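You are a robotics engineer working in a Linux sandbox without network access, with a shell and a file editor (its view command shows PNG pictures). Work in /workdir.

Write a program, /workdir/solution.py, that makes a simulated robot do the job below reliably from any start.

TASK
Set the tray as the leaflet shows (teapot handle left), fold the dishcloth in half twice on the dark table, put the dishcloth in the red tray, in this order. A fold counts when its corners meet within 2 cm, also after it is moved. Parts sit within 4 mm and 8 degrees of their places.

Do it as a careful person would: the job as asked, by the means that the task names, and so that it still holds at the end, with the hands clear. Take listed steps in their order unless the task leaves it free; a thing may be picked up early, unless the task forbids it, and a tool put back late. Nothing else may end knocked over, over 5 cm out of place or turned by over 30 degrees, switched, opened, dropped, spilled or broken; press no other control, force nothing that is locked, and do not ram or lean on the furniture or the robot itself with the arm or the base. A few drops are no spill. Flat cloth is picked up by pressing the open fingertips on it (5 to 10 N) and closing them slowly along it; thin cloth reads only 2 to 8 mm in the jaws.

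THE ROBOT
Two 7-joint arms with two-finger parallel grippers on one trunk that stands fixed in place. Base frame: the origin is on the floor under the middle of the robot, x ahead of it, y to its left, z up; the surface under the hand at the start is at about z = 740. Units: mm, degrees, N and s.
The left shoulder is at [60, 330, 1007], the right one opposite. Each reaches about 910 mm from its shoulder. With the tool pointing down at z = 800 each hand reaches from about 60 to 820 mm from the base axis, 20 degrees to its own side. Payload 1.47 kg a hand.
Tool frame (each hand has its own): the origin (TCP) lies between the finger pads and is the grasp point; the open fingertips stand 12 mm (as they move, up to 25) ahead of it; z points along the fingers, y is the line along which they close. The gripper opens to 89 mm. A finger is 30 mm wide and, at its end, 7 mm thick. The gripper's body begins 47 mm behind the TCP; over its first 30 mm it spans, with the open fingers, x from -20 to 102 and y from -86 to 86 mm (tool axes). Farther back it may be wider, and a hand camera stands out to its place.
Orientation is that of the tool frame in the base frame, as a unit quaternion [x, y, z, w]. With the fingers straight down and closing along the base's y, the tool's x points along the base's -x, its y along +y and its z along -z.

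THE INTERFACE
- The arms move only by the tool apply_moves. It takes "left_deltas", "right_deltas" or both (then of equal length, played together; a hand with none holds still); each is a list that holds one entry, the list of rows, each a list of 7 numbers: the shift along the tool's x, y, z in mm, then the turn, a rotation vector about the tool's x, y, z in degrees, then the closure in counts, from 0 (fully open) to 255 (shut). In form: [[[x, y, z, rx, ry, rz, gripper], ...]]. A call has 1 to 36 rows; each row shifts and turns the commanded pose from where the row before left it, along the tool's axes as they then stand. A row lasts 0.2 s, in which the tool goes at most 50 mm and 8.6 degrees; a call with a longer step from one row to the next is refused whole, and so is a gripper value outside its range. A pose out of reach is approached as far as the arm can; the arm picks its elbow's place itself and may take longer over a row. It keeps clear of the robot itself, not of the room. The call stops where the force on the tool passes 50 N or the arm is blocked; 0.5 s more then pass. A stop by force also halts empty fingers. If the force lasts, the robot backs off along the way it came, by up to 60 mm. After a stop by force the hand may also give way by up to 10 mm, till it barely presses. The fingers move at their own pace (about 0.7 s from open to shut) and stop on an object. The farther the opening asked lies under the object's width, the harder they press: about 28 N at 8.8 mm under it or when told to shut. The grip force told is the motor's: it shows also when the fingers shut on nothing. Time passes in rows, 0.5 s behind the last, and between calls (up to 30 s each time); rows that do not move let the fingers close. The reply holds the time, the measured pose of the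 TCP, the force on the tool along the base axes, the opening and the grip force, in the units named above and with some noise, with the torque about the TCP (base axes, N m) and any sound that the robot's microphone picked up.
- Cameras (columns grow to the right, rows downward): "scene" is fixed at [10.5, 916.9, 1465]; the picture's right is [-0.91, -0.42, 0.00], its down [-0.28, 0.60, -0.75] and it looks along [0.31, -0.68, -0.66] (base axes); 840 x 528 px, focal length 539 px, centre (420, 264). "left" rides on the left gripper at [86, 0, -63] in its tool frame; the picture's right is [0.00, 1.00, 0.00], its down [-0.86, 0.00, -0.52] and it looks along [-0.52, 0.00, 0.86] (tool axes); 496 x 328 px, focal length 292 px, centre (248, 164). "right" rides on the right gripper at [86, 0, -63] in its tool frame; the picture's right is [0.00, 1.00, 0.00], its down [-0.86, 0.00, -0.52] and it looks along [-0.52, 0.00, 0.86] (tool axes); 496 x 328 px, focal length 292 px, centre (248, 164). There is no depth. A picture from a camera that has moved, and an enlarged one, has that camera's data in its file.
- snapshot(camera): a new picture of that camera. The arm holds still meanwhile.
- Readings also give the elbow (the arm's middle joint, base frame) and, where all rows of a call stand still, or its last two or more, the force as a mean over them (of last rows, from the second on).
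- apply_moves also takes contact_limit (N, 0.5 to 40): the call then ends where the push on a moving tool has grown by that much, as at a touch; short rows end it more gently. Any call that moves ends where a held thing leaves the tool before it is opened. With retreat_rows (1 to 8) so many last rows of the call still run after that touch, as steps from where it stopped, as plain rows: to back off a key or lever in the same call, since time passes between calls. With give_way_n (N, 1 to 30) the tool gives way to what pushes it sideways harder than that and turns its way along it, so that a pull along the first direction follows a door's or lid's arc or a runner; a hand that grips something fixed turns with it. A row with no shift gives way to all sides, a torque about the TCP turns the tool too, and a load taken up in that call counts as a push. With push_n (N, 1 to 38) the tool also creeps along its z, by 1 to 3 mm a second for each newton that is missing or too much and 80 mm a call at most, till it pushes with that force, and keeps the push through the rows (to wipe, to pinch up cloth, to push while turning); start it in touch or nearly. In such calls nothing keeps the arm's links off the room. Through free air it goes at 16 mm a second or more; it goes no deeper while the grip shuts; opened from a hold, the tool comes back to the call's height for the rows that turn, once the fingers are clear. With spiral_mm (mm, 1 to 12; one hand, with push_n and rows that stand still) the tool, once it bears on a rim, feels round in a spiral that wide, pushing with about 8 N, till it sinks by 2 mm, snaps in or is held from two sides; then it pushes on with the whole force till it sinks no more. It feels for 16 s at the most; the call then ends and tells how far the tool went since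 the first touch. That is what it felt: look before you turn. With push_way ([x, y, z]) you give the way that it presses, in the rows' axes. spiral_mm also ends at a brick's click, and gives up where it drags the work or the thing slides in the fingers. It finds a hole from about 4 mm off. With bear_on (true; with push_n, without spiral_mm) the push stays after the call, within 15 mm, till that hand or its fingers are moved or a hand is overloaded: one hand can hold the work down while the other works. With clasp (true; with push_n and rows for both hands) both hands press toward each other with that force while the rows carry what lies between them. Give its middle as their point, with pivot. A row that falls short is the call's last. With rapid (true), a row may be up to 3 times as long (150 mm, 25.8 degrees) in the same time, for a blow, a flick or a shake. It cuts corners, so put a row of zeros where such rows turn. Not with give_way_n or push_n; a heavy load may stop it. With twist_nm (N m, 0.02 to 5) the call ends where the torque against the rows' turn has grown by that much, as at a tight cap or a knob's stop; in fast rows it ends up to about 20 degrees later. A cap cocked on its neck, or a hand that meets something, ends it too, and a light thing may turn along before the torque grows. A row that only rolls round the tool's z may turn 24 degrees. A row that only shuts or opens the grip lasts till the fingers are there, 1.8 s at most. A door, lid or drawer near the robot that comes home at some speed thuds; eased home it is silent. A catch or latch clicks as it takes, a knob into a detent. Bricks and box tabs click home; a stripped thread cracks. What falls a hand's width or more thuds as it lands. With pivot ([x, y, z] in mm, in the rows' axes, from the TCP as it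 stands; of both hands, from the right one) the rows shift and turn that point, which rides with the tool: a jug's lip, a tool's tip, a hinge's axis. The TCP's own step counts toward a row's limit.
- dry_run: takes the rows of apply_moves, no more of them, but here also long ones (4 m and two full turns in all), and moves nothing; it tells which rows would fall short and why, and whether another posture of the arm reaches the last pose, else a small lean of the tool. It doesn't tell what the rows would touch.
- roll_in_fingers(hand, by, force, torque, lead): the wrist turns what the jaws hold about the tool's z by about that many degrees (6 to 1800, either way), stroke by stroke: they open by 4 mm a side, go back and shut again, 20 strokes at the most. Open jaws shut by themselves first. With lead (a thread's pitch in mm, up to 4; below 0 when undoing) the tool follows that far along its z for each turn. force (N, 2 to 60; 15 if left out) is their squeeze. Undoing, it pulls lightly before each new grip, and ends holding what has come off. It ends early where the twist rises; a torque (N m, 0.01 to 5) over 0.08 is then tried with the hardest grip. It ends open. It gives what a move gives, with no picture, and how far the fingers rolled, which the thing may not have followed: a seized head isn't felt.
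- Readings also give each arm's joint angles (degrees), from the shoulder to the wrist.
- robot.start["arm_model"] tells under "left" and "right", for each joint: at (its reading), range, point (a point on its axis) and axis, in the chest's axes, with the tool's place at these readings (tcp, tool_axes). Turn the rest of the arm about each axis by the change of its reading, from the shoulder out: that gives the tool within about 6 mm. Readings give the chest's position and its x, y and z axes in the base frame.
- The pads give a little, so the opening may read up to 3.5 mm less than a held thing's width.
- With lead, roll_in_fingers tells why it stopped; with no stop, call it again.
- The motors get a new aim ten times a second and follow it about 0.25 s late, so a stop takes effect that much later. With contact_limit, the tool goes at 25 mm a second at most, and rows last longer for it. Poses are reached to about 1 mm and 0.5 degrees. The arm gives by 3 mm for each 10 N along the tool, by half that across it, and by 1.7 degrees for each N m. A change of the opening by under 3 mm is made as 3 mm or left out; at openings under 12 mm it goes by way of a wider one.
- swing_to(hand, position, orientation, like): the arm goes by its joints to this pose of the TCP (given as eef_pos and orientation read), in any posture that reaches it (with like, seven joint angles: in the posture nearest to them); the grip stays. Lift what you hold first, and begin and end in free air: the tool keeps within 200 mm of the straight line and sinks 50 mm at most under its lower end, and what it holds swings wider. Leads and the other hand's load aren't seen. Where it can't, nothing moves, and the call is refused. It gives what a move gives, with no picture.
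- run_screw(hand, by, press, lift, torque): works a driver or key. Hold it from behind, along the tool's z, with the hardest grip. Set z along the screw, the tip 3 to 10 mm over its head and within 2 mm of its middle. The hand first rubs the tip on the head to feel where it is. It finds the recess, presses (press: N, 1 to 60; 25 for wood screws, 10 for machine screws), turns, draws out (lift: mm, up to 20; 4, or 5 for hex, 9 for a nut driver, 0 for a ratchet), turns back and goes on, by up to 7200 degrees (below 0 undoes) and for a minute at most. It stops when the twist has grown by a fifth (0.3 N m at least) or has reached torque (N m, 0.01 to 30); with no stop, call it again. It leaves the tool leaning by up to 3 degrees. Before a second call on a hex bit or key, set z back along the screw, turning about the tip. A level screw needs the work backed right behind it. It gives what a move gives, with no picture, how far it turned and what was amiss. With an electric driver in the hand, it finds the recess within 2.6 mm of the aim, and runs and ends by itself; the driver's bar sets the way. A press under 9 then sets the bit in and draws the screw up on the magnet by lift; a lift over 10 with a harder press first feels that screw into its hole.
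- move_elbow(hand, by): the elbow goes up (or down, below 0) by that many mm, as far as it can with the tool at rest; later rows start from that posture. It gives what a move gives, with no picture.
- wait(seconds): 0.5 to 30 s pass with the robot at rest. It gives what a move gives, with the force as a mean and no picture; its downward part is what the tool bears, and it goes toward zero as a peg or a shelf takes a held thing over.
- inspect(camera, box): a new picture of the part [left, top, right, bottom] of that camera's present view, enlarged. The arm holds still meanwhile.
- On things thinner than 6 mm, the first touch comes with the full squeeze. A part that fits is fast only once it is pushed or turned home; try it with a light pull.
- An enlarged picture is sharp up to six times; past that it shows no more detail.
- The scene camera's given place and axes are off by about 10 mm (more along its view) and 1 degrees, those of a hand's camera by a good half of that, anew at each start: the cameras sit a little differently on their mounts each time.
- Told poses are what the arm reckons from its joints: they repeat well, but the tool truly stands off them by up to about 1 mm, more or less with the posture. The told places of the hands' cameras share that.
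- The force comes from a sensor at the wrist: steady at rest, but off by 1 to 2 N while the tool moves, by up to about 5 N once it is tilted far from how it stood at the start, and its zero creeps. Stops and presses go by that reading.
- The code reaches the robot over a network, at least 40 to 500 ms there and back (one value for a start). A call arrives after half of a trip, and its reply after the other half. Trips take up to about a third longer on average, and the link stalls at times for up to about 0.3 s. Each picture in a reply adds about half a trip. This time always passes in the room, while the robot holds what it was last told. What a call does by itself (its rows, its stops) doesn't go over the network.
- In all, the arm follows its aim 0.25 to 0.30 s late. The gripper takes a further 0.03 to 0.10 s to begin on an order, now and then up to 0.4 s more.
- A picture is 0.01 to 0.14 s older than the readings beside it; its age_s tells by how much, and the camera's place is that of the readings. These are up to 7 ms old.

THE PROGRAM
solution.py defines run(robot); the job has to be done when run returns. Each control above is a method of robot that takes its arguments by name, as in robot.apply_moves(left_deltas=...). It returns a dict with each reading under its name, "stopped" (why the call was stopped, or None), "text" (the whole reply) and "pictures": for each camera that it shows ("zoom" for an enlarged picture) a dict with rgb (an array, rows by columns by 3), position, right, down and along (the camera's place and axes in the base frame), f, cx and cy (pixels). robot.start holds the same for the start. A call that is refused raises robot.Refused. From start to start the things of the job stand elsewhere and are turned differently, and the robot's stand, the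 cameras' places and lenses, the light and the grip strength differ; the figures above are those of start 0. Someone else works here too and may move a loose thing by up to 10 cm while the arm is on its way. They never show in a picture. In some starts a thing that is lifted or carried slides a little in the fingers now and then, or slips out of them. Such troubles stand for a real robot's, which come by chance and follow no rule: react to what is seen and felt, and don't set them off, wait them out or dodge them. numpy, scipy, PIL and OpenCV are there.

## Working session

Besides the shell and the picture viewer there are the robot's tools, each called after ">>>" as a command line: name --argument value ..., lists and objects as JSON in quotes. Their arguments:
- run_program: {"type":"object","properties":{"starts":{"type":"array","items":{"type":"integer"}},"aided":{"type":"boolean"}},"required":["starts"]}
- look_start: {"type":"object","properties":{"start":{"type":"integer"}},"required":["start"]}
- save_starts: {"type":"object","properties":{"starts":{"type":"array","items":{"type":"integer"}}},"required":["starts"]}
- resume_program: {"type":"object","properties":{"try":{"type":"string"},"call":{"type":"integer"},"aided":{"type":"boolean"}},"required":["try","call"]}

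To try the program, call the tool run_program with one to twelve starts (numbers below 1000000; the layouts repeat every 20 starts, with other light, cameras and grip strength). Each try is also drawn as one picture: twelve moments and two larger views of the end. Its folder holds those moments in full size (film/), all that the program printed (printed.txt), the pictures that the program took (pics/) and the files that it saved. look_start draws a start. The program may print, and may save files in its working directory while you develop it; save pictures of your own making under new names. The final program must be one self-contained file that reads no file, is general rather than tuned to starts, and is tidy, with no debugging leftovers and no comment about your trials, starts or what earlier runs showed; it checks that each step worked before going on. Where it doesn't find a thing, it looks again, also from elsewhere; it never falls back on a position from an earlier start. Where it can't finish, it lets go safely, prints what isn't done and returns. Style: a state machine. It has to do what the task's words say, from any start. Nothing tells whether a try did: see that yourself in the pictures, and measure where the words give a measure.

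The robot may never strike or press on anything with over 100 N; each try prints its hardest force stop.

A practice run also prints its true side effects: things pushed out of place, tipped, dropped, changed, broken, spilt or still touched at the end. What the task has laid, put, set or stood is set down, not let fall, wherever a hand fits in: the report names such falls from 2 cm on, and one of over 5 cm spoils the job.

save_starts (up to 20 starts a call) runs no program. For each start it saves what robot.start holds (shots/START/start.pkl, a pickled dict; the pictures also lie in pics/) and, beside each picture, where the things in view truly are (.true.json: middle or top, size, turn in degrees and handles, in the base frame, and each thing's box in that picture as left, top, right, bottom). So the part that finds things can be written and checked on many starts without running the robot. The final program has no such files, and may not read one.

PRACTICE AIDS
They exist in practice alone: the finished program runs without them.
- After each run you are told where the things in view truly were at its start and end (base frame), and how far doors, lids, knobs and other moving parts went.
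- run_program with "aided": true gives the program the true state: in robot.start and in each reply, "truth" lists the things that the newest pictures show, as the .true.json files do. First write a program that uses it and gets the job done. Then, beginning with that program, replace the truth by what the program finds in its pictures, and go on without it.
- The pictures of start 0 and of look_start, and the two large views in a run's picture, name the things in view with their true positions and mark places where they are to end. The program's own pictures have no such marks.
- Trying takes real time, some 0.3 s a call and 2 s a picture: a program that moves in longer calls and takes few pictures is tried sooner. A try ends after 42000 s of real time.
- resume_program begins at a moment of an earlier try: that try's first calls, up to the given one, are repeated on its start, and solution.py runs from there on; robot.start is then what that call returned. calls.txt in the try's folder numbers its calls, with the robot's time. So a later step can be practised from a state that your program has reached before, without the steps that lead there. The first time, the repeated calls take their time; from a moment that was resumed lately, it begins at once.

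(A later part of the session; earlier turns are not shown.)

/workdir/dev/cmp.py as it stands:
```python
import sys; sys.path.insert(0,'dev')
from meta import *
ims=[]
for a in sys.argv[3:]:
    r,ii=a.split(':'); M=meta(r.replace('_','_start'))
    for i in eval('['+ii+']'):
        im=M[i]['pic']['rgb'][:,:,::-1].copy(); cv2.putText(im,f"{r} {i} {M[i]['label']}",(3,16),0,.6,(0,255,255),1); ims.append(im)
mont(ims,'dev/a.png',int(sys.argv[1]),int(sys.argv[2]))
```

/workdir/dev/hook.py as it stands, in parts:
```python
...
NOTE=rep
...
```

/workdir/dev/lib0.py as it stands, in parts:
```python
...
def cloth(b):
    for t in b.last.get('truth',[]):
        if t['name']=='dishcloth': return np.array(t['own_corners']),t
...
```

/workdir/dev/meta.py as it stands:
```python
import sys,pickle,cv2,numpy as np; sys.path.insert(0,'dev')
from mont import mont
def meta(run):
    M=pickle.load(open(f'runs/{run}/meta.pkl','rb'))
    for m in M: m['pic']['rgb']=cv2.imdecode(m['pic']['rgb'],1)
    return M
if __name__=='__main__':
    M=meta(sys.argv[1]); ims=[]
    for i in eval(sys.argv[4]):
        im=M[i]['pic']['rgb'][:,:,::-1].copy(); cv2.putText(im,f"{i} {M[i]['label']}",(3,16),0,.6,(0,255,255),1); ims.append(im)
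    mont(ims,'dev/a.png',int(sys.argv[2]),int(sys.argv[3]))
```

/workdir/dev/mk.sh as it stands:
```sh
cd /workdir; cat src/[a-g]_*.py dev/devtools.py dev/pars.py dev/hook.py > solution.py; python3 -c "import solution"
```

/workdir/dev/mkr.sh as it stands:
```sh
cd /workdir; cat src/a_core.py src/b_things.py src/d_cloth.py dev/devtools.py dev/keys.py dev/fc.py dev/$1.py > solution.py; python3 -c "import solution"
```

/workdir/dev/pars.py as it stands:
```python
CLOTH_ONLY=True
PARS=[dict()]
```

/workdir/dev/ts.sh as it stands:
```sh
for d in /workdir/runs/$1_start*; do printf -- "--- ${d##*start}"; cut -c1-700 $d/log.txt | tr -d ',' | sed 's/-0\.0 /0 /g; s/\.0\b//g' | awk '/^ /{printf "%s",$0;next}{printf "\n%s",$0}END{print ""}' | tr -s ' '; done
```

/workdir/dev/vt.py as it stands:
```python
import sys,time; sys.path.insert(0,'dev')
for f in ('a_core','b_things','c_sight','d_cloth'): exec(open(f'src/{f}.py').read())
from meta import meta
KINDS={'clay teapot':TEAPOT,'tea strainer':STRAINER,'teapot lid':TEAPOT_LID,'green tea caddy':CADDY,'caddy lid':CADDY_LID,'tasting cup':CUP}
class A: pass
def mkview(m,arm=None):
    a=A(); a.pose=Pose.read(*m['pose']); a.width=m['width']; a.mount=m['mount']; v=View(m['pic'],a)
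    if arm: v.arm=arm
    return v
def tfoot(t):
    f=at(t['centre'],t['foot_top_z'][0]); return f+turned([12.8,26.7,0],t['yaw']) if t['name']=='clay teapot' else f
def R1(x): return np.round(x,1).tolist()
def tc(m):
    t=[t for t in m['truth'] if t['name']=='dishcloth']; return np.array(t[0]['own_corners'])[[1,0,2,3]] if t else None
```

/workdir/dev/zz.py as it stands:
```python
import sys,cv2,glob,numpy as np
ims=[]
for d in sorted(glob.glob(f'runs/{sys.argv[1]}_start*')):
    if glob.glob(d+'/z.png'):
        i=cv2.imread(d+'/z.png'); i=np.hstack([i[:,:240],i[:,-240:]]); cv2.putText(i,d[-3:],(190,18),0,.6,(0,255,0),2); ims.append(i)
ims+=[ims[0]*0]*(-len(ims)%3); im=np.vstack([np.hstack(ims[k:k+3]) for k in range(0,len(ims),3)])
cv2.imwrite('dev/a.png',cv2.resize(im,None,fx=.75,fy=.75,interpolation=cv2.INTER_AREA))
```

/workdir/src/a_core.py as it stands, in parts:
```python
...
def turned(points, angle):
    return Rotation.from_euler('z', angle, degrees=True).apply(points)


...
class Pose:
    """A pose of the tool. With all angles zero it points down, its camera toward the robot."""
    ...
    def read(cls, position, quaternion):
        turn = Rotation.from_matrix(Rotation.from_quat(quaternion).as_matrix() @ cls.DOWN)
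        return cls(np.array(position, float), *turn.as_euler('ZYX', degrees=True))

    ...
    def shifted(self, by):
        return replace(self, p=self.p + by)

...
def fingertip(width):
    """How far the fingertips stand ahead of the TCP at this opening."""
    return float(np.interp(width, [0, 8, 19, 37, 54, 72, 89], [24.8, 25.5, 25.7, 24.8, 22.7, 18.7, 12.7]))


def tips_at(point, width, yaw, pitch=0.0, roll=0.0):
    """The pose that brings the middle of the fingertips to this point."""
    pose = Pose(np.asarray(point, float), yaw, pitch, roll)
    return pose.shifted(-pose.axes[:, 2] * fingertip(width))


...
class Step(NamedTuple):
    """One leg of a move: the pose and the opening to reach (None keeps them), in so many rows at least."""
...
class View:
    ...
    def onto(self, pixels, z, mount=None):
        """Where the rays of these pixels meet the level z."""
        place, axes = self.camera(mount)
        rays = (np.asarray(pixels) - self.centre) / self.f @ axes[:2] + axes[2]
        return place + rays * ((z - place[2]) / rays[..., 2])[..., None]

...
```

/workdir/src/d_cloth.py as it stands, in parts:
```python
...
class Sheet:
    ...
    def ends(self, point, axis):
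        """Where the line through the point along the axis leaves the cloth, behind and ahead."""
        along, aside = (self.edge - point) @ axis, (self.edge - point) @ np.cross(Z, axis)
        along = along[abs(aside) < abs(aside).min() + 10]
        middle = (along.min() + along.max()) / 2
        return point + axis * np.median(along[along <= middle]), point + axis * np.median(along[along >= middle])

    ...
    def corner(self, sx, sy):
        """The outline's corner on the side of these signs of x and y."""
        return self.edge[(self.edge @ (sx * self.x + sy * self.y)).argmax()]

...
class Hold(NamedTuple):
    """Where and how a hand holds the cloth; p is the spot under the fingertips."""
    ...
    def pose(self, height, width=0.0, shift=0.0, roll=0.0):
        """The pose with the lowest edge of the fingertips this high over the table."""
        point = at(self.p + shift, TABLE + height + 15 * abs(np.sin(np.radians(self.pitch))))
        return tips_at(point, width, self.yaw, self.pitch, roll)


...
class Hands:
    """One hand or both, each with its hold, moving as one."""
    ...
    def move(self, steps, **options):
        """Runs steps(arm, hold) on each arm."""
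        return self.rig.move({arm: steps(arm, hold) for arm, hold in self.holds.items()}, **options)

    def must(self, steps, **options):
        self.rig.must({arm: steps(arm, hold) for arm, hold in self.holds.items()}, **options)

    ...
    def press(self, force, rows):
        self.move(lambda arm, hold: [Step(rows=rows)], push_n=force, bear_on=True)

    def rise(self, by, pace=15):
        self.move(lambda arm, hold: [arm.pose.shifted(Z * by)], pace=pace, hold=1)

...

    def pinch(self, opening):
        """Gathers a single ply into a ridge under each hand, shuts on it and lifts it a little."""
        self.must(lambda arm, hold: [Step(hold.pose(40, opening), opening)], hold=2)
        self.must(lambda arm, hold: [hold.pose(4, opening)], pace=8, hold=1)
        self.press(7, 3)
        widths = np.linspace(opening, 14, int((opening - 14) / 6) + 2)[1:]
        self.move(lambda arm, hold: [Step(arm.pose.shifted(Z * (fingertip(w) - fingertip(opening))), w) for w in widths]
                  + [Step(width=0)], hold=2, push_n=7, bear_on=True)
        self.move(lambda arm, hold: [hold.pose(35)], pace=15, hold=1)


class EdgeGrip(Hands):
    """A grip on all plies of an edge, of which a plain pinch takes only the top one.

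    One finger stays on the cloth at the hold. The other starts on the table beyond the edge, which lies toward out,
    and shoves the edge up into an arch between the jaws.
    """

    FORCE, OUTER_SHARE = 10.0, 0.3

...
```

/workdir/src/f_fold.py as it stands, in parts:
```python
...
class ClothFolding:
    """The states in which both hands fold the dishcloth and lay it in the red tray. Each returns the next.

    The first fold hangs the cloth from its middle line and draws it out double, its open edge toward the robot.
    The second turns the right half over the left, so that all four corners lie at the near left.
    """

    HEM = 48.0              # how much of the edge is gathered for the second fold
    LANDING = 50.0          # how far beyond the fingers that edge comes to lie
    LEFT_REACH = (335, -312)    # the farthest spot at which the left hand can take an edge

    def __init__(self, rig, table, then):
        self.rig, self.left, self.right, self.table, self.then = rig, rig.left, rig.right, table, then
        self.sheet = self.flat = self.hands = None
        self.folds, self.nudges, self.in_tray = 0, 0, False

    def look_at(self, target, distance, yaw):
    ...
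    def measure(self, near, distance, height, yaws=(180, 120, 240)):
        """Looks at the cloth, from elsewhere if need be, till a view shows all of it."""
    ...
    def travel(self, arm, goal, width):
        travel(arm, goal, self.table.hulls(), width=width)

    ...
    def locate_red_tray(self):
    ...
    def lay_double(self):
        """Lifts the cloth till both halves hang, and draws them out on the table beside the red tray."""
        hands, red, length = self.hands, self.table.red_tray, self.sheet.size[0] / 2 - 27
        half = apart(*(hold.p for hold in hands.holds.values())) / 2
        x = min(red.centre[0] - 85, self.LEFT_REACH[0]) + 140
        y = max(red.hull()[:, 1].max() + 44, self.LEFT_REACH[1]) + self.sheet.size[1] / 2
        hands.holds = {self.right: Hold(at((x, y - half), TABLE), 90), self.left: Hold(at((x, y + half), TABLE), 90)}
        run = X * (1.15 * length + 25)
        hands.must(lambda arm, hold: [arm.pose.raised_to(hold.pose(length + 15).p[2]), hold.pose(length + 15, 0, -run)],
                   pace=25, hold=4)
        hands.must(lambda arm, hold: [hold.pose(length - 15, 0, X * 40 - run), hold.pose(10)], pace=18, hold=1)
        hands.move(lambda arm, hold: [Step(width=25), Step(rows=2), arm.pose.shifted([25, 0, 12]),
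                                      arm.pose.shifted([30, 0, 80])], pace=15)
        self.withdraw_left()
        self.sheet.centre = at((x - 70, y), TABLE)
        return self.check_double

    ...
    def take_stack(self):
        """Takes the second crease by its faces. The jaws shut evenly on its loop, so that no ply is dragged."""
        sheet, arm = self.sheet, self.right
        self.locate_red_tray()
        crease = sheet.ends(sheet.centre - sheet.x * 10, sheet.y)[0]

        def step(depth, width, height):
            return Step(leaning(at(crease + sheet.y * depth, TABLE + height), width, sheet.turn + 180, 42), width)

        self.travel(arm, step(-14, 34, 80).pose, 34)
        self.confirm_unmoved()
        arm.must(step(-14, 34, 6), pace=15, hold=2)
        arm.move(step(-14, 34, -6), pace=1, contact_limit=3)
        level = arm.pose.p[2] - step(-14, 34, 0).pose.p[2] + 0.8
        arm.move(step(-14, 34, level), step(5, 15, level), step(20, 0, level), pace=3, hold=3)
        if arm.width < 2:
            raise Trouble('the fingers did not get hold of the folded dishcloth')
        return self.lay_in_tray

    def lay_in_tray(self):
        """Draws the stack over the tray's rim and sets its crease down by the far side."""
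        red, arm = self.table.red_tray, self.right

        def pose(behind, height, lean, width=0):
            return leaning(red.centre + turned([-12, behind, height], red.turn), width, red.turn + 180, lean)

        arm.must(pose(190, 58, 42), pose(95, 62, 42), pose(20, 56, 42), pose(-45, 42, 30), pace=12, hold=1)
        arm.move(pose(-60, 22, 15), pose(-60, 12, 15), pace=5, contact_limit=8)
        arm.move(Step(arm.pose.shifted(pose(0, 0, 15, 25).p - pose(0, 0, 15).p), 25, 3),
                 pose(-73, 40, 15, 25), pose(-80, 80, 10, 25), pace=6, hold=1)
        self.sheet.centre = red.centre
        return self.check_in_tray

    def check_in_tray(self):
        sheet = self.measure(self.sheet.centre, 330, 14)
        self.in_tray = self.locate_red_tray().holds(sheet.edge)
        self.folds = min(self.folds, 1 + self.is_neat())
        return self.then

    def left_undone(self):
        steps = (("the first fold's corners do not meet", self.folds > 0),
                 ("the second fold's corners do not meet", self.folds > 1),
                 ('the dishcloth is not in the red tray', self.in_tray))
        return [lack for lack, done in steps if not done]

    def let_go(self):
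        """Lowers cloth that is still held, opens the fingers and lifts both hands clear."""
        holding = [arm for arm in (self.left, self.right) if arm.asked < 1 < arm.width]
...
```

```bash
cd /workdir && python3 - <<'E'
p='src/f_fold.py'; s=open(p).read()
s=s.replace("LANDING = 50.0 ","LANDING = 58.0 ")
s=s.replace("sheet.ends(sheet.centre - sheet.x * 10, sheet.y)[0]","sheet.ends(sheet.centre, sheet.y)[0]").replace("turned([-12, behind, height]","turned([0, behind, height]")
s=s.replace('''        self.sheet.centre = red.centre
        return self.check_in_tray
''','''        self.sheet.centre = red.centre
        return self.knead

    def knead(self):
        """Ruffles the corners across the bend that the grip has left in them, which lays them flat."""
        sheet, red, arm = self.measure(self.sheet.centre, 330, 14), self.locate_red_tray(), self.right
        spot = turned(sheet.corner(-1, 1) + sheet.x * 38 - sheet.y * 28 - red.centre, -red.turn)
        hold = Hold(red.centre + turned(np.clip(spot, -64, 64), red.turn), sheet.turn + 90)
        self.hands = Hands(self.rig, {arm: hold})
        self.travel(arm, hold.pose(50, 44), 44)
        NOTE(self.rig, 'LAID')
        if not arm.move(hold.pose(18, 44), pace=5, contact_limit=6):
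            self.hands.press(4, 10)
            self.hands.rub((36, 28, 20, 28, 36, 44), 4)
        self.hands.rise(60)
        return self.check_in_tray
''')
s=s.replace('''[hold.pose(length - 15, 0, X * 40 - run), hold.pose(10)], pace=18, hold=1)''','''[hold.pose(length - 15, 0, X * 40 - run), hold.pose(F1[0], 0, -X * F1[2], F1[1])], pace=18, hold=1)''')
open(p,'w').write(s)
p='src/d_cloth.py'; s=open(p).read()
a=s.index("    def pinch(self"); b=s.index("class EdgeGrip")
s=s[:a]+'''    def rub(self, widths, force):
        """Takes the jaws through these openings while the fingertips keep pressing on the cloth."""
        def steps(arm, _):
            return [Step(arm.pose.shifted(Z * (fingertip(max(w, 14)) - fingertip(arm.asked))), w) for w in widths]

        self.move(steps, hold=2, push_n=force, bear_on=True)

    def pinch(self, opening):
        """Gathers a single ply into a ridge under each hand, shuts on it and lifts it a little."""
        self.must(lambda arm, hold: [Step(hold.pose(40, opening), opening)], hold=2)
        self.must(lambda arm, hold: [hold.pose(4, opening)], pace=8, hold=1)
        self.press(7, 3)
        self.rub([*np.linspace(opening, 14, int((opening - 14) / 6) + 2)[1:], 0], 7)
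        self.move(lambda arm, hold: [hold.pose(35)], pace=15, hold=1)


'''+s[b:]
open(p,'w').write(s)
E
python3 - <<'E'
exec(open('/workdir/src/a_core.py').read())
print(tips_at([0,0,0],0,90,0,25).p)
E
printf 'CLOTH_ONLY=False\nPARS=[dict(F1=(10,0,0)),dict(F1=(30,0,10)),dict(F1=(22,25,0))]\n' > dev/pars.py; sh dev/mk.sh
```

```text
[ 1.04809329e+01 -1.37667655e-15  2.24764331e+01]
```

>>> run_program --starts '[153,154,155,156,157,158,159,160]' --aided true

```text
start 153: the program ran to its end; ended at 478 s after 274 calls; force stops 0; side effects: none; picture: runs/089_start153/film.png
truly, at the start (base frame, mm): clay teapot middle [390.0, 189.0, 772.0], turned 8.0 degrees; tea strainer middle [340.0, 51.0, 758.0], turned 86.0 degrees; teapot lid middle [352.0, -31.0, 756.0], turned 77.0 degrees; green tea caddy middle [459.0, 329.0, 775.0], turned 45.0 degrees; caddy lid middle [443.0, -57.0, 750.0], turned 99.0 degrees; tasting cup middle [448.0, 44.0, 765.0], turned -40.0 degrees; tasting cup middle [720.0, 437.0, 765.0], turned 57.0 degrees; tasting cup middle [565.0, 303.0, 765.0], turned 85.0 degrees; tasting cup middle [360.0, 340.0, 765.0], turned -176.0 degrees; dishcloth middle [511.0, -225.0, 741.0], its own corners [[339.0, -79.0, 741.0], [333.0, -352.0, 741.0], [676.0, -365.0, 741.0], [681.0, -92.0, 742.0]], 100% lying open; dark table top [630.0, -100.0, 740.0], turned -90.0 degrees; towel basket top [500.0, -500.0, 745.0], turned -90.0 degrees; bamboo tea tray middle [585.0, 125.0, 748.0], turned -90.0 degrees; red tray middle [500.0, -500.0, 755.0], turned -90.0 degrees; tea tray leaflet middle [807.0, 31.0, 873.0], turned -84.0 degrees
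truly, at the end (base frame, mm): tasting cup middle [532.0, 30.0, 773.0], turned -30.0 degrees; dishcloth middle [500.0, -504.0, 750.0], its own corners [[412.0, -434.0, 748.0], [416.0, -438.0, 756.0], [429.0, -445.0, 755.0], [421.0, -440.0, 746.0]], 27% lying open; towel basket top [500.0, -500.0, 745.0], turned -90.0 degrees; red tray middle [500.0, -500.0, 755.0], turned -90.0 degrees; red end cap middle [500.0, 685.0, 753.0], turned 90.0 degrees; orange offer flag middle [580.0, 700.0, 773.0], turned -90.0 degrees; red end cap middle [500.0, 740.0, 753.0], turned 90.0 degrees; bamboo tea tray middle [585.0, 125.0, 748.0], turned -90.0 degrees
Done.

start 154: the program ran to its end; ended at 488 s after 273 calls; force stops 0; side effects: none; picture: runs/089_start154/film.png
truly, at the start (base frame, mm): clay teapot middle [271.0, 303.0, 772.0], turned 4.0 degrees; tea strainer middle [247.0, 175.0, 758.0], turned 94.0 degrees; teapot lid middle [251.0, 66.0, 756.0], turned 104.0 degrees; green tea caddy middle [336.0, 170.0, 775.0], turned 93.0 degrees; caddy lid middle [352.0, 74.0, 750.0], turned 79.0 degrees; tasting cup middle [304.0, 458.0, 765.0], turned 5.0 degrees; tasting cup middle [396.0, 458.0, 765.0], turned 99.0 degrees; tasting cup middle [492.0, 535.0, 765.0], turned 172.0 degrees; tasting cup middle [624.0, 448.0, 765.0], turned 69.0 degrees; dishcloth middle [389.0, -140.0, 741.0], its own corners [[216.0, 5.0, 741.0], [211.0, -268.0, 741.0], [554.0, -279.0, 741.0], [559.0, -6.0, 742.0]], 100% lying open; dark table top [530.0, 0.0, 740.0], turned -90.0 degrees; towel basket top [400.0, -400.0, 745.0], turned -90.0 degrees; bamboo tea tray middle [485.0, 225.0, 748.0], turned -90.0 degrees; tea tray leaflet middle [719.0, 122.0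, 873.0], turned -100.0 degrees; red tray middle [400.0, -400.0, 755.0], turned -90.0 degrees
truly, at the end (base frame, mm): clay teapot middle [532.0, 272.0, 780.0], turned 179.0 degrees; teapot lid middle [520.0, 245.0, 823.0], turned 175.0 degrees; green tea caddy middle [524.0, 137.0, 783.0], turned 63.0 degrees; caddy lid middle [524.0, 137.0, 814.0], turned 69.0 degrees; tasting cup middle [433.0, 193.0, 773.0], turned -125.0 degrees; tasting cup middle [432.0, 130.0, 773.0], turned 49.0 degrees; tasting cup middle [433.0, 322.0, 773.0], turned -127.0 degrees; tasting cup middle [433.0, 257.0, 773.0], turned 179.0 degrees; dishcloth middle [403.0, -401.0, 749.0], its own corners [[321.0, -328.0, 748.0], [319.0, -335.0, 754.0], [324.0, -343.0, 755.0], [329.0, -336.0, 746.0]], 27% lying open; dark table top [530.0, 0.0, 740.0], turned -90.0 degrees; towel basket top [400.0, -400.0, 745.0], turned -90.0 degrees; red tray middle [400.0, -400.0, 755.0], turned -90.0 degrees; bamboo tea tray middle [485.0, 225.0, 748.0], turned -90.0 degrees
Done.

start 155: the program ran to its end; ended at 554 s after 269 calls; force stops 0; side effects: none; picture: runs/089_start155/film.png
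truly, at the start (base frame, mm): clay teapot middle [361.0, 380.0, 772.0], turned 1.0 degrees; tea strainer middle [326.0, 255.0, 758.0], turned 90.0 degrees; teapot lid middle [287.0, 166.0, 756.0], turned 92.0 degrees; caddy lid middle [401.0, 169.0, 750.0], turned 104.0 degrees; tasting cup middle [461.0, 614.0, 765.0], turned -47.0 degrees; tasting cup middle [621.0, 515.0, 765.0], turned 72.0 degrees; tasting cup middle [395.0, 517.0, 765.0], turned 165.0 degrees; tasting cup middle [562.0, 624.0, 765.0], turned 100.0 degrees; dishcloth middle [487.0, -35.0, 741.0], its own corners [[323.0, 120.0, 741.0], [302.0, -152.0, 741.0], [644.0, -184.0, 741.0], [664.0, 89.0, 742.0]], 100% lying open; dark table top [580.0, 100.0, 740.0], turned -90.0 degrees; towel basket top [450.0, -300.0, 745.0], turned -90.0 degrees; bamboo tea tray middle [535.0, 325.0, 748.0], turned -90.0 degrees; red tray middle [450.0, -300.0, 755.0], turned -90.0 degrees
truly, at the end (base frame, mm): clay teapot middle [581.0, 372.0, 780.0], turned -179.0 degrees; teapot lid middle [569.0, 346.0, 823.0], turned 133.0 degrees; green tea caddy middle [576.0, 237.0, 783.0], turned 59.0 degrees; caddy lid middle [576.0, 237.0, 814.0], turned 104.0 degrees; tasting cup middle [483.0, 356.0, 773.0], turned 43.0 degrees; tasting cup middle [483.0, 294.0, 773.0], turned -128.0 degrees; tasting cup middle [482.0, 229.0, 773.0], turned 125.0 degrees; tasting cup middle [483.0, 421.0, 773.0], turned 161.0 degrees; dishcloth middle [449.0, -301.0, 749.0], its own corners [[357.0, -253.0, 747.0], [367.0, -223.0, 750.0], [366.0, -248.0, 754.0], [368.0, -252.0, 746.0]], 30% lying open; dark table top [580.0, 100.0, 740.0], turned -90.0 degrees; towel basket top [450.0, -300.0, 745.0], turned -90.0 degrees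; bamboo tea tray middle [535.0, 325.0, 748.0], turned -90.0 degrees; red tray middle [450.0, -300.0, 755.0], turned -90.0 degrees; tea tray leaflet middle [782.0, 252.0, 873.0], turned -87.0 degrees
Not done: the second fold's corners do not meet.

start 156: the program ran to its end; ended at 511 s after 271 calls; force stops 0; side effects: none; picture: runs/089_start156/film.png
truly, at the start (base frame, mm): clay teapot middle [411.0, 280.0, 772.0], turned -1.0 degrees; tea strainer middle [344.0, 159.0, 758.0], turned 100.0 degrees; teapot lid middle [352.0, 78.0, 756.0], turned 87.0 degrees; green tea caddy middle [447.0, 143.0, 775.0], turned 93.0 degrees; caddy lid middle [433.0, 55.0, 750.0], turned 81.0 degrees; tasting cup middle [353.0, 433.0, 765.0], turned 66.0 degrees; tasting cup middle [583.0, 520.0, 765.0], turned -10.0 degrees; tasting cup middle [582.0, 414.0, 765.0], turned -98.0 degrees; tasting cup middle [445.0, 468.0, 765.0], turned -119.0 degrees; dishcloth middle [528.0, -133.0, 741.0], its own corners [[346.0, 1.0, 741.0], [359.0, -272.0, 741.0], [702.0, -261.0, 741.0], [689.0, 12.0, 742.0]], 100% lying open; dark table top [630.0, 0.0, 740.0], turned -90.0 degrees; towel basket top [500.0, -400.0, 745.0], turned -90.0 degrees; red tray middle [500.0, -400.0, 755.0], turned -90.0 degrees; bamboo tea tray middle [585.0, 225.0, 748.0], turned -90.0 degrees
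truly, at the end (base frame, mm): clay teapot middle [632.0, 270.0, 780.0], turned 178.0 degrees; teapot lid middle [619.0, 244.0, 823.0], turned -174.0 degrees; tasting cup middle [533.0, 257.0, 773.0], turned 179.0 degrees; tasting cup middle [534.0, 321.0, 773.0], turned 60.0 degrees; tasting cup middle [533.0, 192.0, 773.0], turned 121.0 degrees; dishcloth middle [505.0, -400.0, 749.0], its own corners [[423.0, -326.0, 748.0], [428.0, -331.0, 755.0], [428.0, -339.0, 755.0], [433.0, -331.0, 746.0]], 27% lying open; towel basket top [500.0, -400.0, 745.0], turned -90.0 degrees; red tray middle [500.0, -400.0, 755.0], turned -90.0 degrees; bamboo tea tray middle [585.0, 225.0, 748.0], turned -90.0 degrees
Done.

start 157: the program ran to its end; ended at 639 s after 337 calls; force stops 2, the hardest at 100 N; side effects: none; picture: runs/089_start157/film.png
truly, at the start (base frame, mm): clay teapot middle [320.0, 373.0, 772.0], turned 178.0 degrees; tea strainer middle [251.0, 240.0, 758.0], turned 31.0 degrees; teapot lid middle [259.0, 61.0, 756.0], turned 88.0 degrees; green tea caddy middle [299.0, 145.0, 775.0], turned 61.0 degrees; caddy lid middle [342.0, 68.0, 750.0], turned 90.0 degrees; tasting cup middle [366.0, 506.0, 765.0], turned -35.0 degrees; tasting cup middle [478.0, 514.0, 765.0], turned -155.0 degrees; tasting cup middle [459.0, 422.0, 765.0], turned -156.0 degrees; tasting cup middle [706.0, 375.0, 765.0], turned 77.0 degrees; dishcloth middle [437.0, -129.0, 741.0], its own corners [[260.0, 13.0, 741.0], [261.0, -261.0, 741.0], [605.0, -265.0, 741.0], [603.0, 9.0, 742.0]], 100% lying open; dark table top [530.0, 0.0, 740.0], turned -90.0 degrees; towel basket top [400.0, -400.0, 745.0], turned -90.0 degrees; tea tray leaflet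 middle [718.0, 90.0, 873.0], turned -96.0 degrees; bamboo tea tray middle [485.0, 225.0, 748.0], turned -90.0 degrees; red tray middle [400.0, -400.0, 755.0], turned -90.0 degrees
truly, at the end (base frame, mm): clay teapot middle [531.0, 273.0, 780.0], turned -179.0 degrees; teapot lid middle [519.0, 245.0, 823.0], turned 167.0 degrees; green tea caddy middle [524.0, 138.0, 783.0], turned 60.0 degrees; caddy lid middle [525.0, 138.0, 814.0], turned 95.0 degrees; tasting cup middle [433.0, 192.0, 773.0], turned -165.0 degrees; tasting cup middle [433.0, 256.0, 773.0], turned -45.0 degrees; tasting cup middle [434.0, 128.0, 773.0], turned 164.0 degrees; tasting cup middle [432.0, 321.0, 773.0], turned 67.0 degrees; dishcloth middle [407.0, -136.0, 750.0], its own corners [[313.0, 9.0, 741.0], [311.0, -232.0, 741.0], [330.0, -212.0, 741.0], [489.0, -51.0, 741.0]], 45% lying open; dark table top [530.0, 0.0, 740.0], turned -90.0 degrees; towel basket top [400.0, -400.0, 745.0], turned -90.0 degrees; red tray middle [400.0, -400.0, 755.0], turned -90.0 degrees; bamboo tea tray middle [485.0, 225.0, 748.0], turned -90.0 degrees
grip: the caddy lid is not where it was
lay_double: a move did not get through (stopped in row 13 (right hand): the force on the tool passed its limit at 50 N (the readings are from after the stop); the commanded pose is now the measured one)
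take_edge: a move did not get through (stopped in row 9 (right hand): the force on the tool passed its limit at 100 N (the readings are from after the stop); the commanded pose is now the measured one)
take_edge: the fingers did not get both plies of the dishcloth
check_double: the first fold's corners do not meet
check_double: the first fold's corners do not meet
check_double: the first fold's corners do not meet
check_double: the first fold's corners do not meet
check_double: the first fold's corners do not meet
check_double: the first fold's corners do not meet
Not done: the first fold's corners do not meet; the second fold's corners do not meet; the dishcloth is not in the red tray.

start 158: the program ran to its end; ended at 524 s after 222 calls; force stops 0; side effects: none; picture: runs/089_start158/film.png
truly, at the start (base frame, mm): clay teapot middle [393.0, 223.0, 772.0], turned -93.0 degrees; tea strainer middle [355.0, 73.0, 758.0], turned 76.0 degrees; teapot lid middle [366.0, -45.0, 756.0], turned 94.0 degrees; green tea caddy middle [455.0, 119.0, 775.0], turned 0.0 degrees; caddy lid middle [442.0, -32.0, 750.0], turned 90.0 degrees; tasting cup middle [500.0, 327.0, 765.0], turned 2.0 degrees; tasting cup middle [337.0, 438.0, 765.0], turned -24.0 degrees; tasting cup middle [567.0, 440.0, 765.0], turned 68.0 degrees; tasting cup middle [484.0, 415.0, 765.0], turned -104.0 degrees; dishcloth middle [469.0, -234.0, 741.0], its own corners [[301.0, -83.0, 741.0], [287.0, -356.0, 741.0], [630.0, -379.0, 741.0], [643.0, -105.0, 742.0]], 100% lying open; dark table top [630.0, -100.0, 740.0], turned -90.0 degrees; towel basket top [500.0, -500.0, 745.0], turned -90.0 degrees; bamboo tea tray middle [585.0, 125.0, 748.0], turned -90.0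 degrees; tea tray leaflet middle [824.0, 104.0, 873.0], turned -81.0 degrees; red tray middle [500.0, -500.0, 755.0], turned -90.0 degrees
truly, at the end (base frame, mm): clay teapot middle [406.0, 245.0, 762.0], turned -103.0 degrees; tea strainer middle [355.0, 73.0, 758.0], turned 76.0 degrees; teapot lid middle [366.0, -45.0, 756.0], turned 94.0 degrees; green tea caddy middle [455.0, 119.0, 775.0], turned 0.0 degrees; caddy lid middle [442.0, -32.0, 750.0], turned 90.0 degrees; tasting cup middle [500.0, 327.0, 765.0], turned 2.0 degrees; tasting cup middle [337.0, 438.0, 765.0], turned -24.0 degrees; tasting cup middle [567.0, 440.0, 765.0], turned 68.0 degrees; tasting cup middle [484.0, 415.0, 765.0], turned -104.0 degrees; dishcloth middle [469.0, -234.0, 741.0], its own corners [[301.0, -83.0, 741.0], [287.0, -356.0, 741.0], [630.0, -379.0, 741.0], [643.0, -105.0, 742.0]], 100% lying open; dark table top [630.0, -100.0, 740.0], turned -90.0 degrees; towel basket top [500.0, -500.0, 745.0], turned -90.0 degrees; red tray middle [500.0, -500.0, 755.0], turned -90.0 degrees; red end cap middle [500.0, 685.0, 753.0], turned 90.0 degrees; orange offer flag middle [580.0, 700.0, 773.0], turned -90.0 degrees; red end cap middle [500.0, 740.0, 753.0], turned 90.0 degrees
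carry: a move did not get through (stopped in row 7 (left hand): the held thing left the tool; the commanded pose is now the measured one)
survey: the teapot was not found
survey: the teapot was not found
survey: the teapot was not found
survey: the teapot was not found
survey: the teapot was not found
survey: the teapot was not found
Not done: the teapot is not set; the strainer is not set; the teapot lid is not set; the caddy is not set; the caddy lid is not set; the cup is not set; the cup is not set; the cup is not set; the cup is not set; the first fold's corners do not meet; the second fold's corners do not meet; the dishcloth is not in the red tray.

start 159: the program ran to its end; ended at 489 s after 269 calls; force stops 0; side effects: none; picture: runs/089_start159/film.png
truly, at the start (base frame, mm): clay teapot middle [387.0, 286.0, 772.0], turned 165.0 degrees; tea strainer middle [362.0, 157.0, 758.0], turned 91.0 degrees; teapot lid middle [331.0, 69.0, 756.0], turned 98.0 degrees; green tea caddy middle [448.0, 158.0, 775.0], turned 94.0 degrees; caddy lid middle [415.0, 41.0, 750.0], turned -2.0 degrees; tasting cup middle [335.0, 411.0, 765.0], turned 88.0 degrees; tasting cup middle [352.0, 527.0, 765.0], turned -109.0 degrees; tasting cup middle [557.0, 454.0, 765.0], turned -63.0 degrees; tasting cup middle [703.0, 424.0, 765.0], turned -118.0 degrees; dishcloth middle [489.0, -126.0, 741.0], its own corners [[316.0, 20.0, 741.0], [311.0, -253.0, 741.0], [654.0, -265.0, 741.0], [659.0, 9.0, 742.0]], 100% lying open; dark table top [630.0, 0.0, 740.0], turned -90.0 degrees; towel basket top [500.0, -400.0, 745.0], turned -90.0 degrees; bamboo tea tray middle [585.0, 225.0, 748.0], turned -90.0 degrees; red tray middle [500.0, -400.0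, 755.0], turned -90.0 degrees
truly, at the end (base frame, mm): clay teapot middle [631.0, 272.0, 780.0], turned -180.0 degrees; teapot lid middle [620.0, 245.0, 823.0], turned 128.0 degrees; green tea caddy middle [625.0, 137.0, 783.0], turned 72.0 degrees; caddy lid middle [625.0, 137.0, 814.0], turned 16.0 degrees; tasting cup middle [533.0, 258.0, 773.0], turned 23.0 degrees; tasting cup middle [534.0, 321.0, 773.0], turned -48.0 degrees; tasting cup middle [532.0, 129.0, 773.0], turned -93.0 degrees; tasting cup middle [533.0, 194.0, 773.0], turned 112.0 degrees; dishcloth middle [493.0, -399.0, 749.0], its own corners [[399.0, -342.0, 748.0], [403.0, -344.0, 749.0], [411.0, -351.0, 754.0], [410.0, -346.0, 746.0]], 27% lying open; dark table top [630.0, 0.0, 740.0], turned -90.0 degrees; towel basket top [500.0, -400.0, 745.0], turned -90.0 degrees; red tray middle [500.0, -400.0, 755.0], turned -90.0 degrees; bamboo tea tray middle [585.0, 225.0, 748.0], turned -90.0 degrees
Done.

start 160: the program ran to its end; ended at 531 s after 293 calls; force stops 0; side effects: none; picture: runs/089_start160/film.png
truly, at the start (base frame, mm): clay teapot middle [306.0, 307.0, 772.0], turned 4.0 degrees; tea strainer middle [249.0, 138.0, 758.0], turned 90.0 degrees; teapot lid middle [247.0, 55.0, 756.0], turned 78.0 degrees; green tea caddy middle [328.0, 167.0, 775.0], turned 87.0 degrees; caddy lid middle [338.0, 66.0, 750.0], turned 70.0 degrees; tasting cup middle [541.0, 436.0, 765.0], turned 134.0 degrees; tasting cup middle [256.0, 472.0, 765.0], turned -59.0 degrees; tasting cup middle [371.0, 447.0, 765.0], turned 74.0 degrees; tasting cup middle [432.0, 537.0, 765.0], turned -119.0 degrees; dishcloth middle [378.0, -134.0, 741.0], its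 own corners [[205.0, 13.0, 741.0], [200.0, -261.0, 741.0], [543.0, -273.0, 741.0], [548.0, 1.0, 742.0]], 100% lying open; dark table top [530.0, 0.0, 740.0], turned -90.0 degrees; towel basket top [400.0, -400.0, 745.0], turned -90.0 degrees; bamboo tea tray middle [485.0, 225.0, 748.0], turned -90.0 degrees; red tray middle [400.0, -400.0, 755.0], turned -90.0 degrees; tea tray leaflet middle [755.0, 148.0, 873.0], turned -90.0 degrees
truly, at the end (base frame, mm): clay teapot middle [532.0, 270.0, 780.0], turned 178.0 degrees; tea strainer middle [520.0, 245.0, 796.0], turned 99.0 degrees; teapot lid middle [520.0, 245.0, 823.0], turned 138.0 degrees; green tea caddy middle [526.0, 137.0, 783.0], turned 77.0 degrees; caddy lid middle [526.0, 136.0, 814.0], turned 80.0 degrees; tasting cup middle [433.0, 192.0, 773.0], turned -38.0 degrees; tasting cup middle [433.0, 257.0, 773.0], turned 32.0 degrees; tasting cup middle [434.0, 129.0, 773.0], turned 24.0 degrees; tasting cup middle [432.0, 321.0, 773.0], turned -59.0 degrees; dishcloth middle [404.0, -400.0, 749.0], its own corners [[322.0, -325.0, 748.0], [328.0, -329.0, 756.0], [331.0, -338.0, 754.0], [331.0, -331.0, 746.0]], 27% lying open; dark table top [530.0, 0.0, 740.0], turned -90.0 degrees; towel basket top [400.0, -400.0, 745.0], turned -90.0 degrees; red tray middle [400.0, -400.0, 755.0], turned -90.0 degrees; bamboo tea tray middle [485.0, 225.0, 748.0], turned -90.0 degrees
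carry: a move did not get through (stopped in row 17 (left hand): the held thing left the tool; the commanded pose is now the measured one)
Done.
```

```bash
cd /workdir && sh dev/ts.sh 089; python3 dev/zz.py 089
```

```text
--- 153
PAR (10 0 0)
TEA 296 [0 5 0 0 9 0 0 0 0] [0.8 1 2.3]
e1 [-9 5 -11 5] [176 283] w 6.4 3.6 l2/3 r-2 l? r-2 cr [-4 -0] down(5 1) 0 -50 22|12 -52 12|10 -5 -1 sw1(-11 -3) 1 -4 14|19 -8 13|11 -5 -1
STACK(-15 -13) 2 -2 11|20 -3 13|12 -1 -1 max 24 20 sz 175 141 st -18 2 w 12 4
LAID 3 -6 11|16 -13 13|9 -7 -1 max 24 20
_TRAY(-1 0) 4 -4 8|17 -11 7|9 -6 -2 max 21 20 sz 172 140 st -12 9 
--- 154
PAR (10 0 0)
TEA 300 [0 4 0 0 0 0 0 0 0] [0.8 1.4 2.9]
e1 [-12 5 -8 6] [173 284] w 6.5 12.8 l-4/7 r3 l0/0 r0 cr [-3 0] down(-1 5) -1 -51 16|9 -51 13|8 -6 -1 sw1(0 0) -3 -10 15|7 -16 11|8 -6 -1
STACK(0 0) -3 -7 9|7 -17 12|8 -6 -2 max 21 18 sz 175 141 st -10 10 w 11.5 2.9
LAID -3 -8 8|5 -17 11|7 -8 -2 max 20 17
_TRAY(0 0) -2 -7 6|3 -15 7|8 -8 -2 max 16 15 sz 170 142 st 0 14 
--- 155
PAR (22 25 0)
TEA 340 [0 4 0 1 8 0 0 0 0] [0.9 1.3 1.7]
e1 [-4 1 -13 2] [178 283] w 7.2 3.2 l2/12 r14 l? r-4 cr [-2 7] down(4 11) 3 -52 15|15 -52 12|12 -1 -1 sw1(-2 -1) 4 -8 26|10 -25 17|12 0 -1
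STACK(1 -1) 2 21 7|9 3 9|12 0 -2 max 24 23 sz 174 151 st -5 16 w 12.2 3.2
LAID 6 28 -1|9 3 10|10 0 -2 max 28 28
_TRAY(0 -1) 10 30 3|9 5 7|11 1 -1 max 31 31 sz 173 158 st 2 22 UNNEAT
--- 156
PAR (22 25 0)
TEA 306 [0 4 0 0 7 0 0 0 0] [0.8 1.1 2.2]
e1 [-7 2 -11 3] [178 285] w 7.9 13 l-1/4 r5 l0/0 r-2 cr [-4 0] down(-1 4) 4 -53 16|10 -53 12|11 -3 -2 sw1(0 0) 6 -6 11|11 -13 9|11 -3 -2
STACK(0 0) 6 -5 8|11 -15 12|12 -4 -2 max 22 18 sz 175 141 st -6 12 w 11.5 2.9
LAID 6 -5 8|8 -16 12|10 -5 -2 max 21 17
_TRAY(2 -1) 5 -5 7|5 -13 7|10 -5 -2 max 15 13 sz 174 142 st -2 12 
--- 157
PAR (22 25 0)
TROUBLE grip the caddy lid is not where it was 183 pic 37 68.5 88.7 [-3.8 -60.3 0 0]
TEA 390 [0 6 0 0 8 0 0 0 0] [0.8 1 3.6]
STOP 443.1 stopped in row 13 (right hand): the force on the tool passed its limit at 50 N (the readings are from after the stop); t [('right' [424 -237 815] [-50 20 63 131 -15 58 114]) ('left' [423 -9 813] [17 29 24 106 0 62 -50])] []
TROUBLE lay_double a move did not get through (stopped in row 13 (right hand): the force on the tool passed i 443 pic 84 2.5 2.5 [344.4 271.9]
e1 [-18 -33 -177 67] [167 259]
STOP 472.2 stopped in row 9 (right hand): the force on the tool passed its limit at 100 N (the readings are from after the stop); t [('right' [429 -216 874] [1 0 14 132 5 59 11])] []
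TROUBLE take_edge a move did not get through (stopped in row 9 (right hand): the force on the tool passed it 472 pic 88 39.7 52.7 [166.8 259.4]
e1 [-22 -44 -180 62] [173 265]
BAD 2.8 9.6(3 -1) -2 -217 15|20 -223 0|176 -60 0 max 237 237
TROUBLE take_edge the fingers did not get both plies of the dishcloth 520 pic 94 53.3 52.7 [172.6 264.5]
TROUBLE check_double the first fold's corners do not meet 541 pic 98 53.3 88.7 [175.2 237.5]
TROUBLE check_double the first fold's corners do not meet 559 pic 102 53.3 88.7 [174 237.2]
TROUBLE check_double the first fold's corners do not meet 577 pic 106 53.3 88.7 [174.9 237.4]
TROUBLE check_double the first fold's corners do not meet 595 pic 110 53.3 88.7 [174.8 237.1]
TROUBLE check_double the first fold's corners do not meet 614 pic 114 53.3 88.7 [175.7 237.4]
TROUBLE check_double the first fold's corners do not meet 632 pic 118 53.3 88.7 [175 237.4]
--- 158
PAR (10 0 0)
TROUBLE carry a move did not get through (stopped in row 7 (left hand): the held thing left the tool; th 62 pic 11 58.1 88.8 [-0.2 0.5 0 -1 0]
TROUBLE survey the teapot was not found 138 pic 26 88.8 88.8 [-11.3 -18.2 70 9 55]
TROUBLE survey the teapot was not found 214 pic 41 88.8 88.8 [-11.3 -18.2 70 9 55]
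TROUBLE survey the teapot was not found 289 pic 56 88.8 88.8 [-11.3 -18.2 70 9 55]
TROUBLE survey the teapot was not found 364 pic 71 88.8 88.8 [-11.3 -18.2 70 9 55]
TROUBLE survey the teapot was not found 441 pic 86 88.8 88.8 [-11.3 -18.2 70 9 55]
TROUBLE survey the teapot was not found 517 pic 101 88.8 88.8 [-11.3 -18.2 70 9 55]
--- 159
PAR (22 25 0)
slide cup 50 [0 0 0.2] err [0 -1 -0.1 1]
TEA 297 [0 3 0 0 -1 0 0 0 0] [0.8 1.6 1.7]
e1 [-10 6 -10 6] [178 289] w 5.2 4.4 l4/2 r-2 l? r-2 cr [-2 -3] down(5 0) 16 -50 34|11 -50 12|9 -7 -2 sw1(-1 -1) 6 6 3|11 -8 12|9 -6 -1
STACK(-18 -13) 1 7 1|12 -6 13|11 -3 -1 max 20 17 sz 178 147 st -10 9 w 12 3.6
LAID 4 -2 1|11 -11 12|10 -5 -2 max 19 15
_TRAY(0 -1) 4 -2 1|12 -9 6|11 -4 -2 max 16 15 sz 174 146 st -9 6 
--- 160
PAR (10 0 0)
TROUBLE carry a move did not get through (stopped in row 17 (left hand): the held thing left the tool; t 220 pic 42 37.7 88.9 [0.4 0.6 0 0]
TEA 337 [0 4 0 0 8 0 0 0 0] [0.8 0.9 2]
e1 [-7 3 -9 5] [177 286] w 6.5 8.3 l0/3 r10 l0/0 r-2 cr [-3 4] down(-3 4) 6 -50 15|13 -50 12|10 -3 -2 sw1(-1 0) 6 -6 11|10 -14 9|11 -3 -2
STACK(1 0) 5 -4 8|9 -14 10|10 -4 -2 max 19 16 sz 176 140 st -8 12 w 11.7 2.9
LAID 6 -4 8|7 -15 12|9 -5 -2 max 20 16
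_TRAY(0 0) 6 -4 8|9 -13 6|9 -6 -2 max 16 15 sz 176 141 st -7 11 
```

View /workdir/dev/a.png

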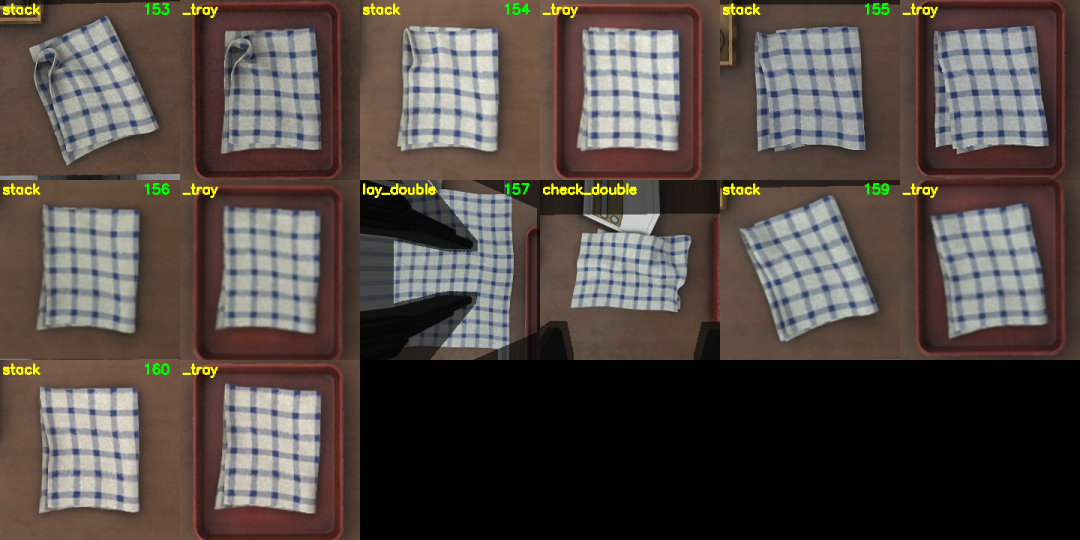

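```bash
cd /workdir && awk '$2>430 && $2<480' runs/089_start157/calls.txt | cut -c1-60 | tr '\n' ';'; ls runs/089_start157/film; python3 dev/cmp.py 3 400 089_157:83,84,87
```

```text
236 431.1 s apply_moves;237 434.2 s apply_moves;238 435.8 s apply_moves;239 439.9 s apply_moves;240 443.1 s apply_moves;241 445.4 s apply_moves;242 447.4 s apply_moves;243 449.1 s apply_moves;244 451.2 s apply_moves;245 454.9 s apply_moves;246 455.1 s snapshot;247 459.2 s apply_moves;248 459.3 s snapshot;249 463.9 s apply_moves;250 464.2 s snapshot;251 468.2 s apply_moves;252 468.4 s snapshot;253 469.8 s wait;254 472.2 s apply_moves;255 473.2 s apply_moves;256 477.0 s apply_moves;257 477.3 s snapshot;00_0s.png
01_32s.png
02_64s.png
03_88s.png
04_111s.png
05_146s.png
06_203s.png
07_259s.png
08_321s.png
09_405s.png
10_528s.png
11_639s.png
```

View /workdir/dev/a.png

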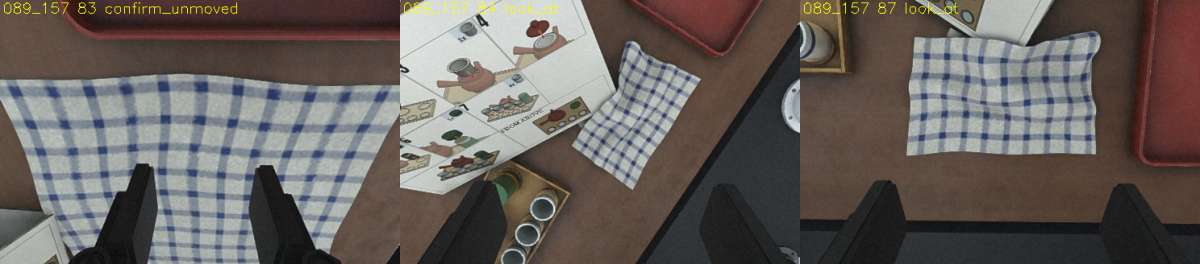

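```bash
cd /workdir && cat > dev/t6.py <<'E'
exec(open('dev/vt.py').read())
M=meta('089_start157'); last=None
for i,m in enumerate(M):
    for t in m['truth']:
        if 'leaflet' in t['name'] and t['centre']!=last: last=t['centre']; print(i,m['t'],{k:v for k,v in t.items() if k!='name'})
for i in (83,84,87): print(i,Pose.read(*M[i]['pose']))
v=mkview(M[87]); print(v.onto([[280,57],[313,5],[175,20]],740).round())
E
python3 dev/t6.py; grep -n "def find_leaflet" -A22 src/c_sight.py | cut -d- -f2-; grep -n "^def look_at" -A14 src/*.py | cut -d- -f3-; grep -n "^def clearance" -A8 src/*.py | cut -d- -f3-
```

```text
1 None {'centre': [718.0, 90.0, 873.0], 'size': [420.0, 193.0, 265.0], 'yaw': -96.0, 'tilt': 0, 'foot_top_z': [740.0, 1005.0]}
84 None {'centre': [612.0, -9.0, 881.0], 'size': [420.0, 193.0, 265.0], 'yaw': -121.0, 'tilt': 5, 'foot_top_z': [740.0, 1022.0]}
88 None {'centre': [634.0, -9.0, 881.0], 'size': [420.0, 193.0, 265.0], 'yaw': -115.0, 'tilt': 5, 'foot_top_z': [740.0, 1021.0]}
93 None {'centre': [635.0, -8.0, 881.0], 'size': [420.0, 193.0, 265.0], 'yaw': -115.0, 'tilt': 5, 'foot_top_z': [740.0, 1021.0]}
94 None {'centre': [637.0, -7.0, 881.0], 'size': [420.0, 193.0, 265.0], 'yaw': -115.0, 'tilt': 5, 'foot_top_z': [740.0, 1021.0]}
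83 Pose(p=array([ 434.7, -245.3,  864.2]), yaw=np.float64(89.35206686409046), pitch=np.float64(0.5677203708377094), roll=np.float64(0.07783058074186443))
84 Pose(p=array([ 420.7,  -74.4, 1147.9]), yaw=np.float64(119.75184826926264), pitch=np.float64(22.78974962521791), roll=np.float64(-0.02236839605086033))
87 Pose(p=array([ 315.3, -116.2,  987.8]), yaw=np.float64(-179.97496423706698), pitch=np.float64(23.181449144403505), roll=np.float64(0.1220650022556011))
[[ 438. -150.  740.]
 [ 493. -184.  740.]
 [ 476.  -34.  740.]]
209:def find_leaflet(view, tray):
    """Cylinders that enclose the leaflet on its stand, found by its foot beyond the tray; or None."""
    foot = np.arange(-208, 209, 3)[:, None] * Y
    slopes = Slopes(Plan(view, at(tray.centre + 200 * X, TABLE + 2), 400, 3.0), BLUE, faint=0.04)
    slopes.ways[:, :slopes.plan.cell(tray.centre + 50 * X)[0]] = 0
    score, centre, turn = slopes.best(foot, np.tile(X, (len(foot), 1)), np.arange(-30, 31, 1.5))
    if score < 0.85:
        return None
    grid = np.array([(x, y, 0) for x in np.linspace(6, 196, 11) for y in np.linspace(-212, 212, 21)])
    return np.c_[(turned(grid, turn) + centre)[:, :2], np.full(len(grid), 14), TABLE + np.minimum(grid[:, 0] + 16, 196) * 1.4]
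src/b_things.py:174:def look_at(arm, target, distance, yaw, hulls):
    """A picture of the target from above, or None where the arm has no such pose."""
    pose = arm.vantage(target, distance, yaw)
    if pose is None or clearance(pose.to_base(hand_points(OPEN)), hulls) < 20:
        return None
    travel(arm, pose, hulls, OPEN)
    return arm.look()
src/b_things.py:79:def clearance(points, hulls):
    """The least gap between the points and the upright cylinders."""
    beside = np.linalg.norm(points[:, None, :2] - hulls[:, :2], axis=2) - hulls[:, 2]
    return float(np.maximum(beside, points[:, None, 2] - hulls[:, 3]).min())


def opening_for(kind):
    return min(kind.width + 16, 84)
```

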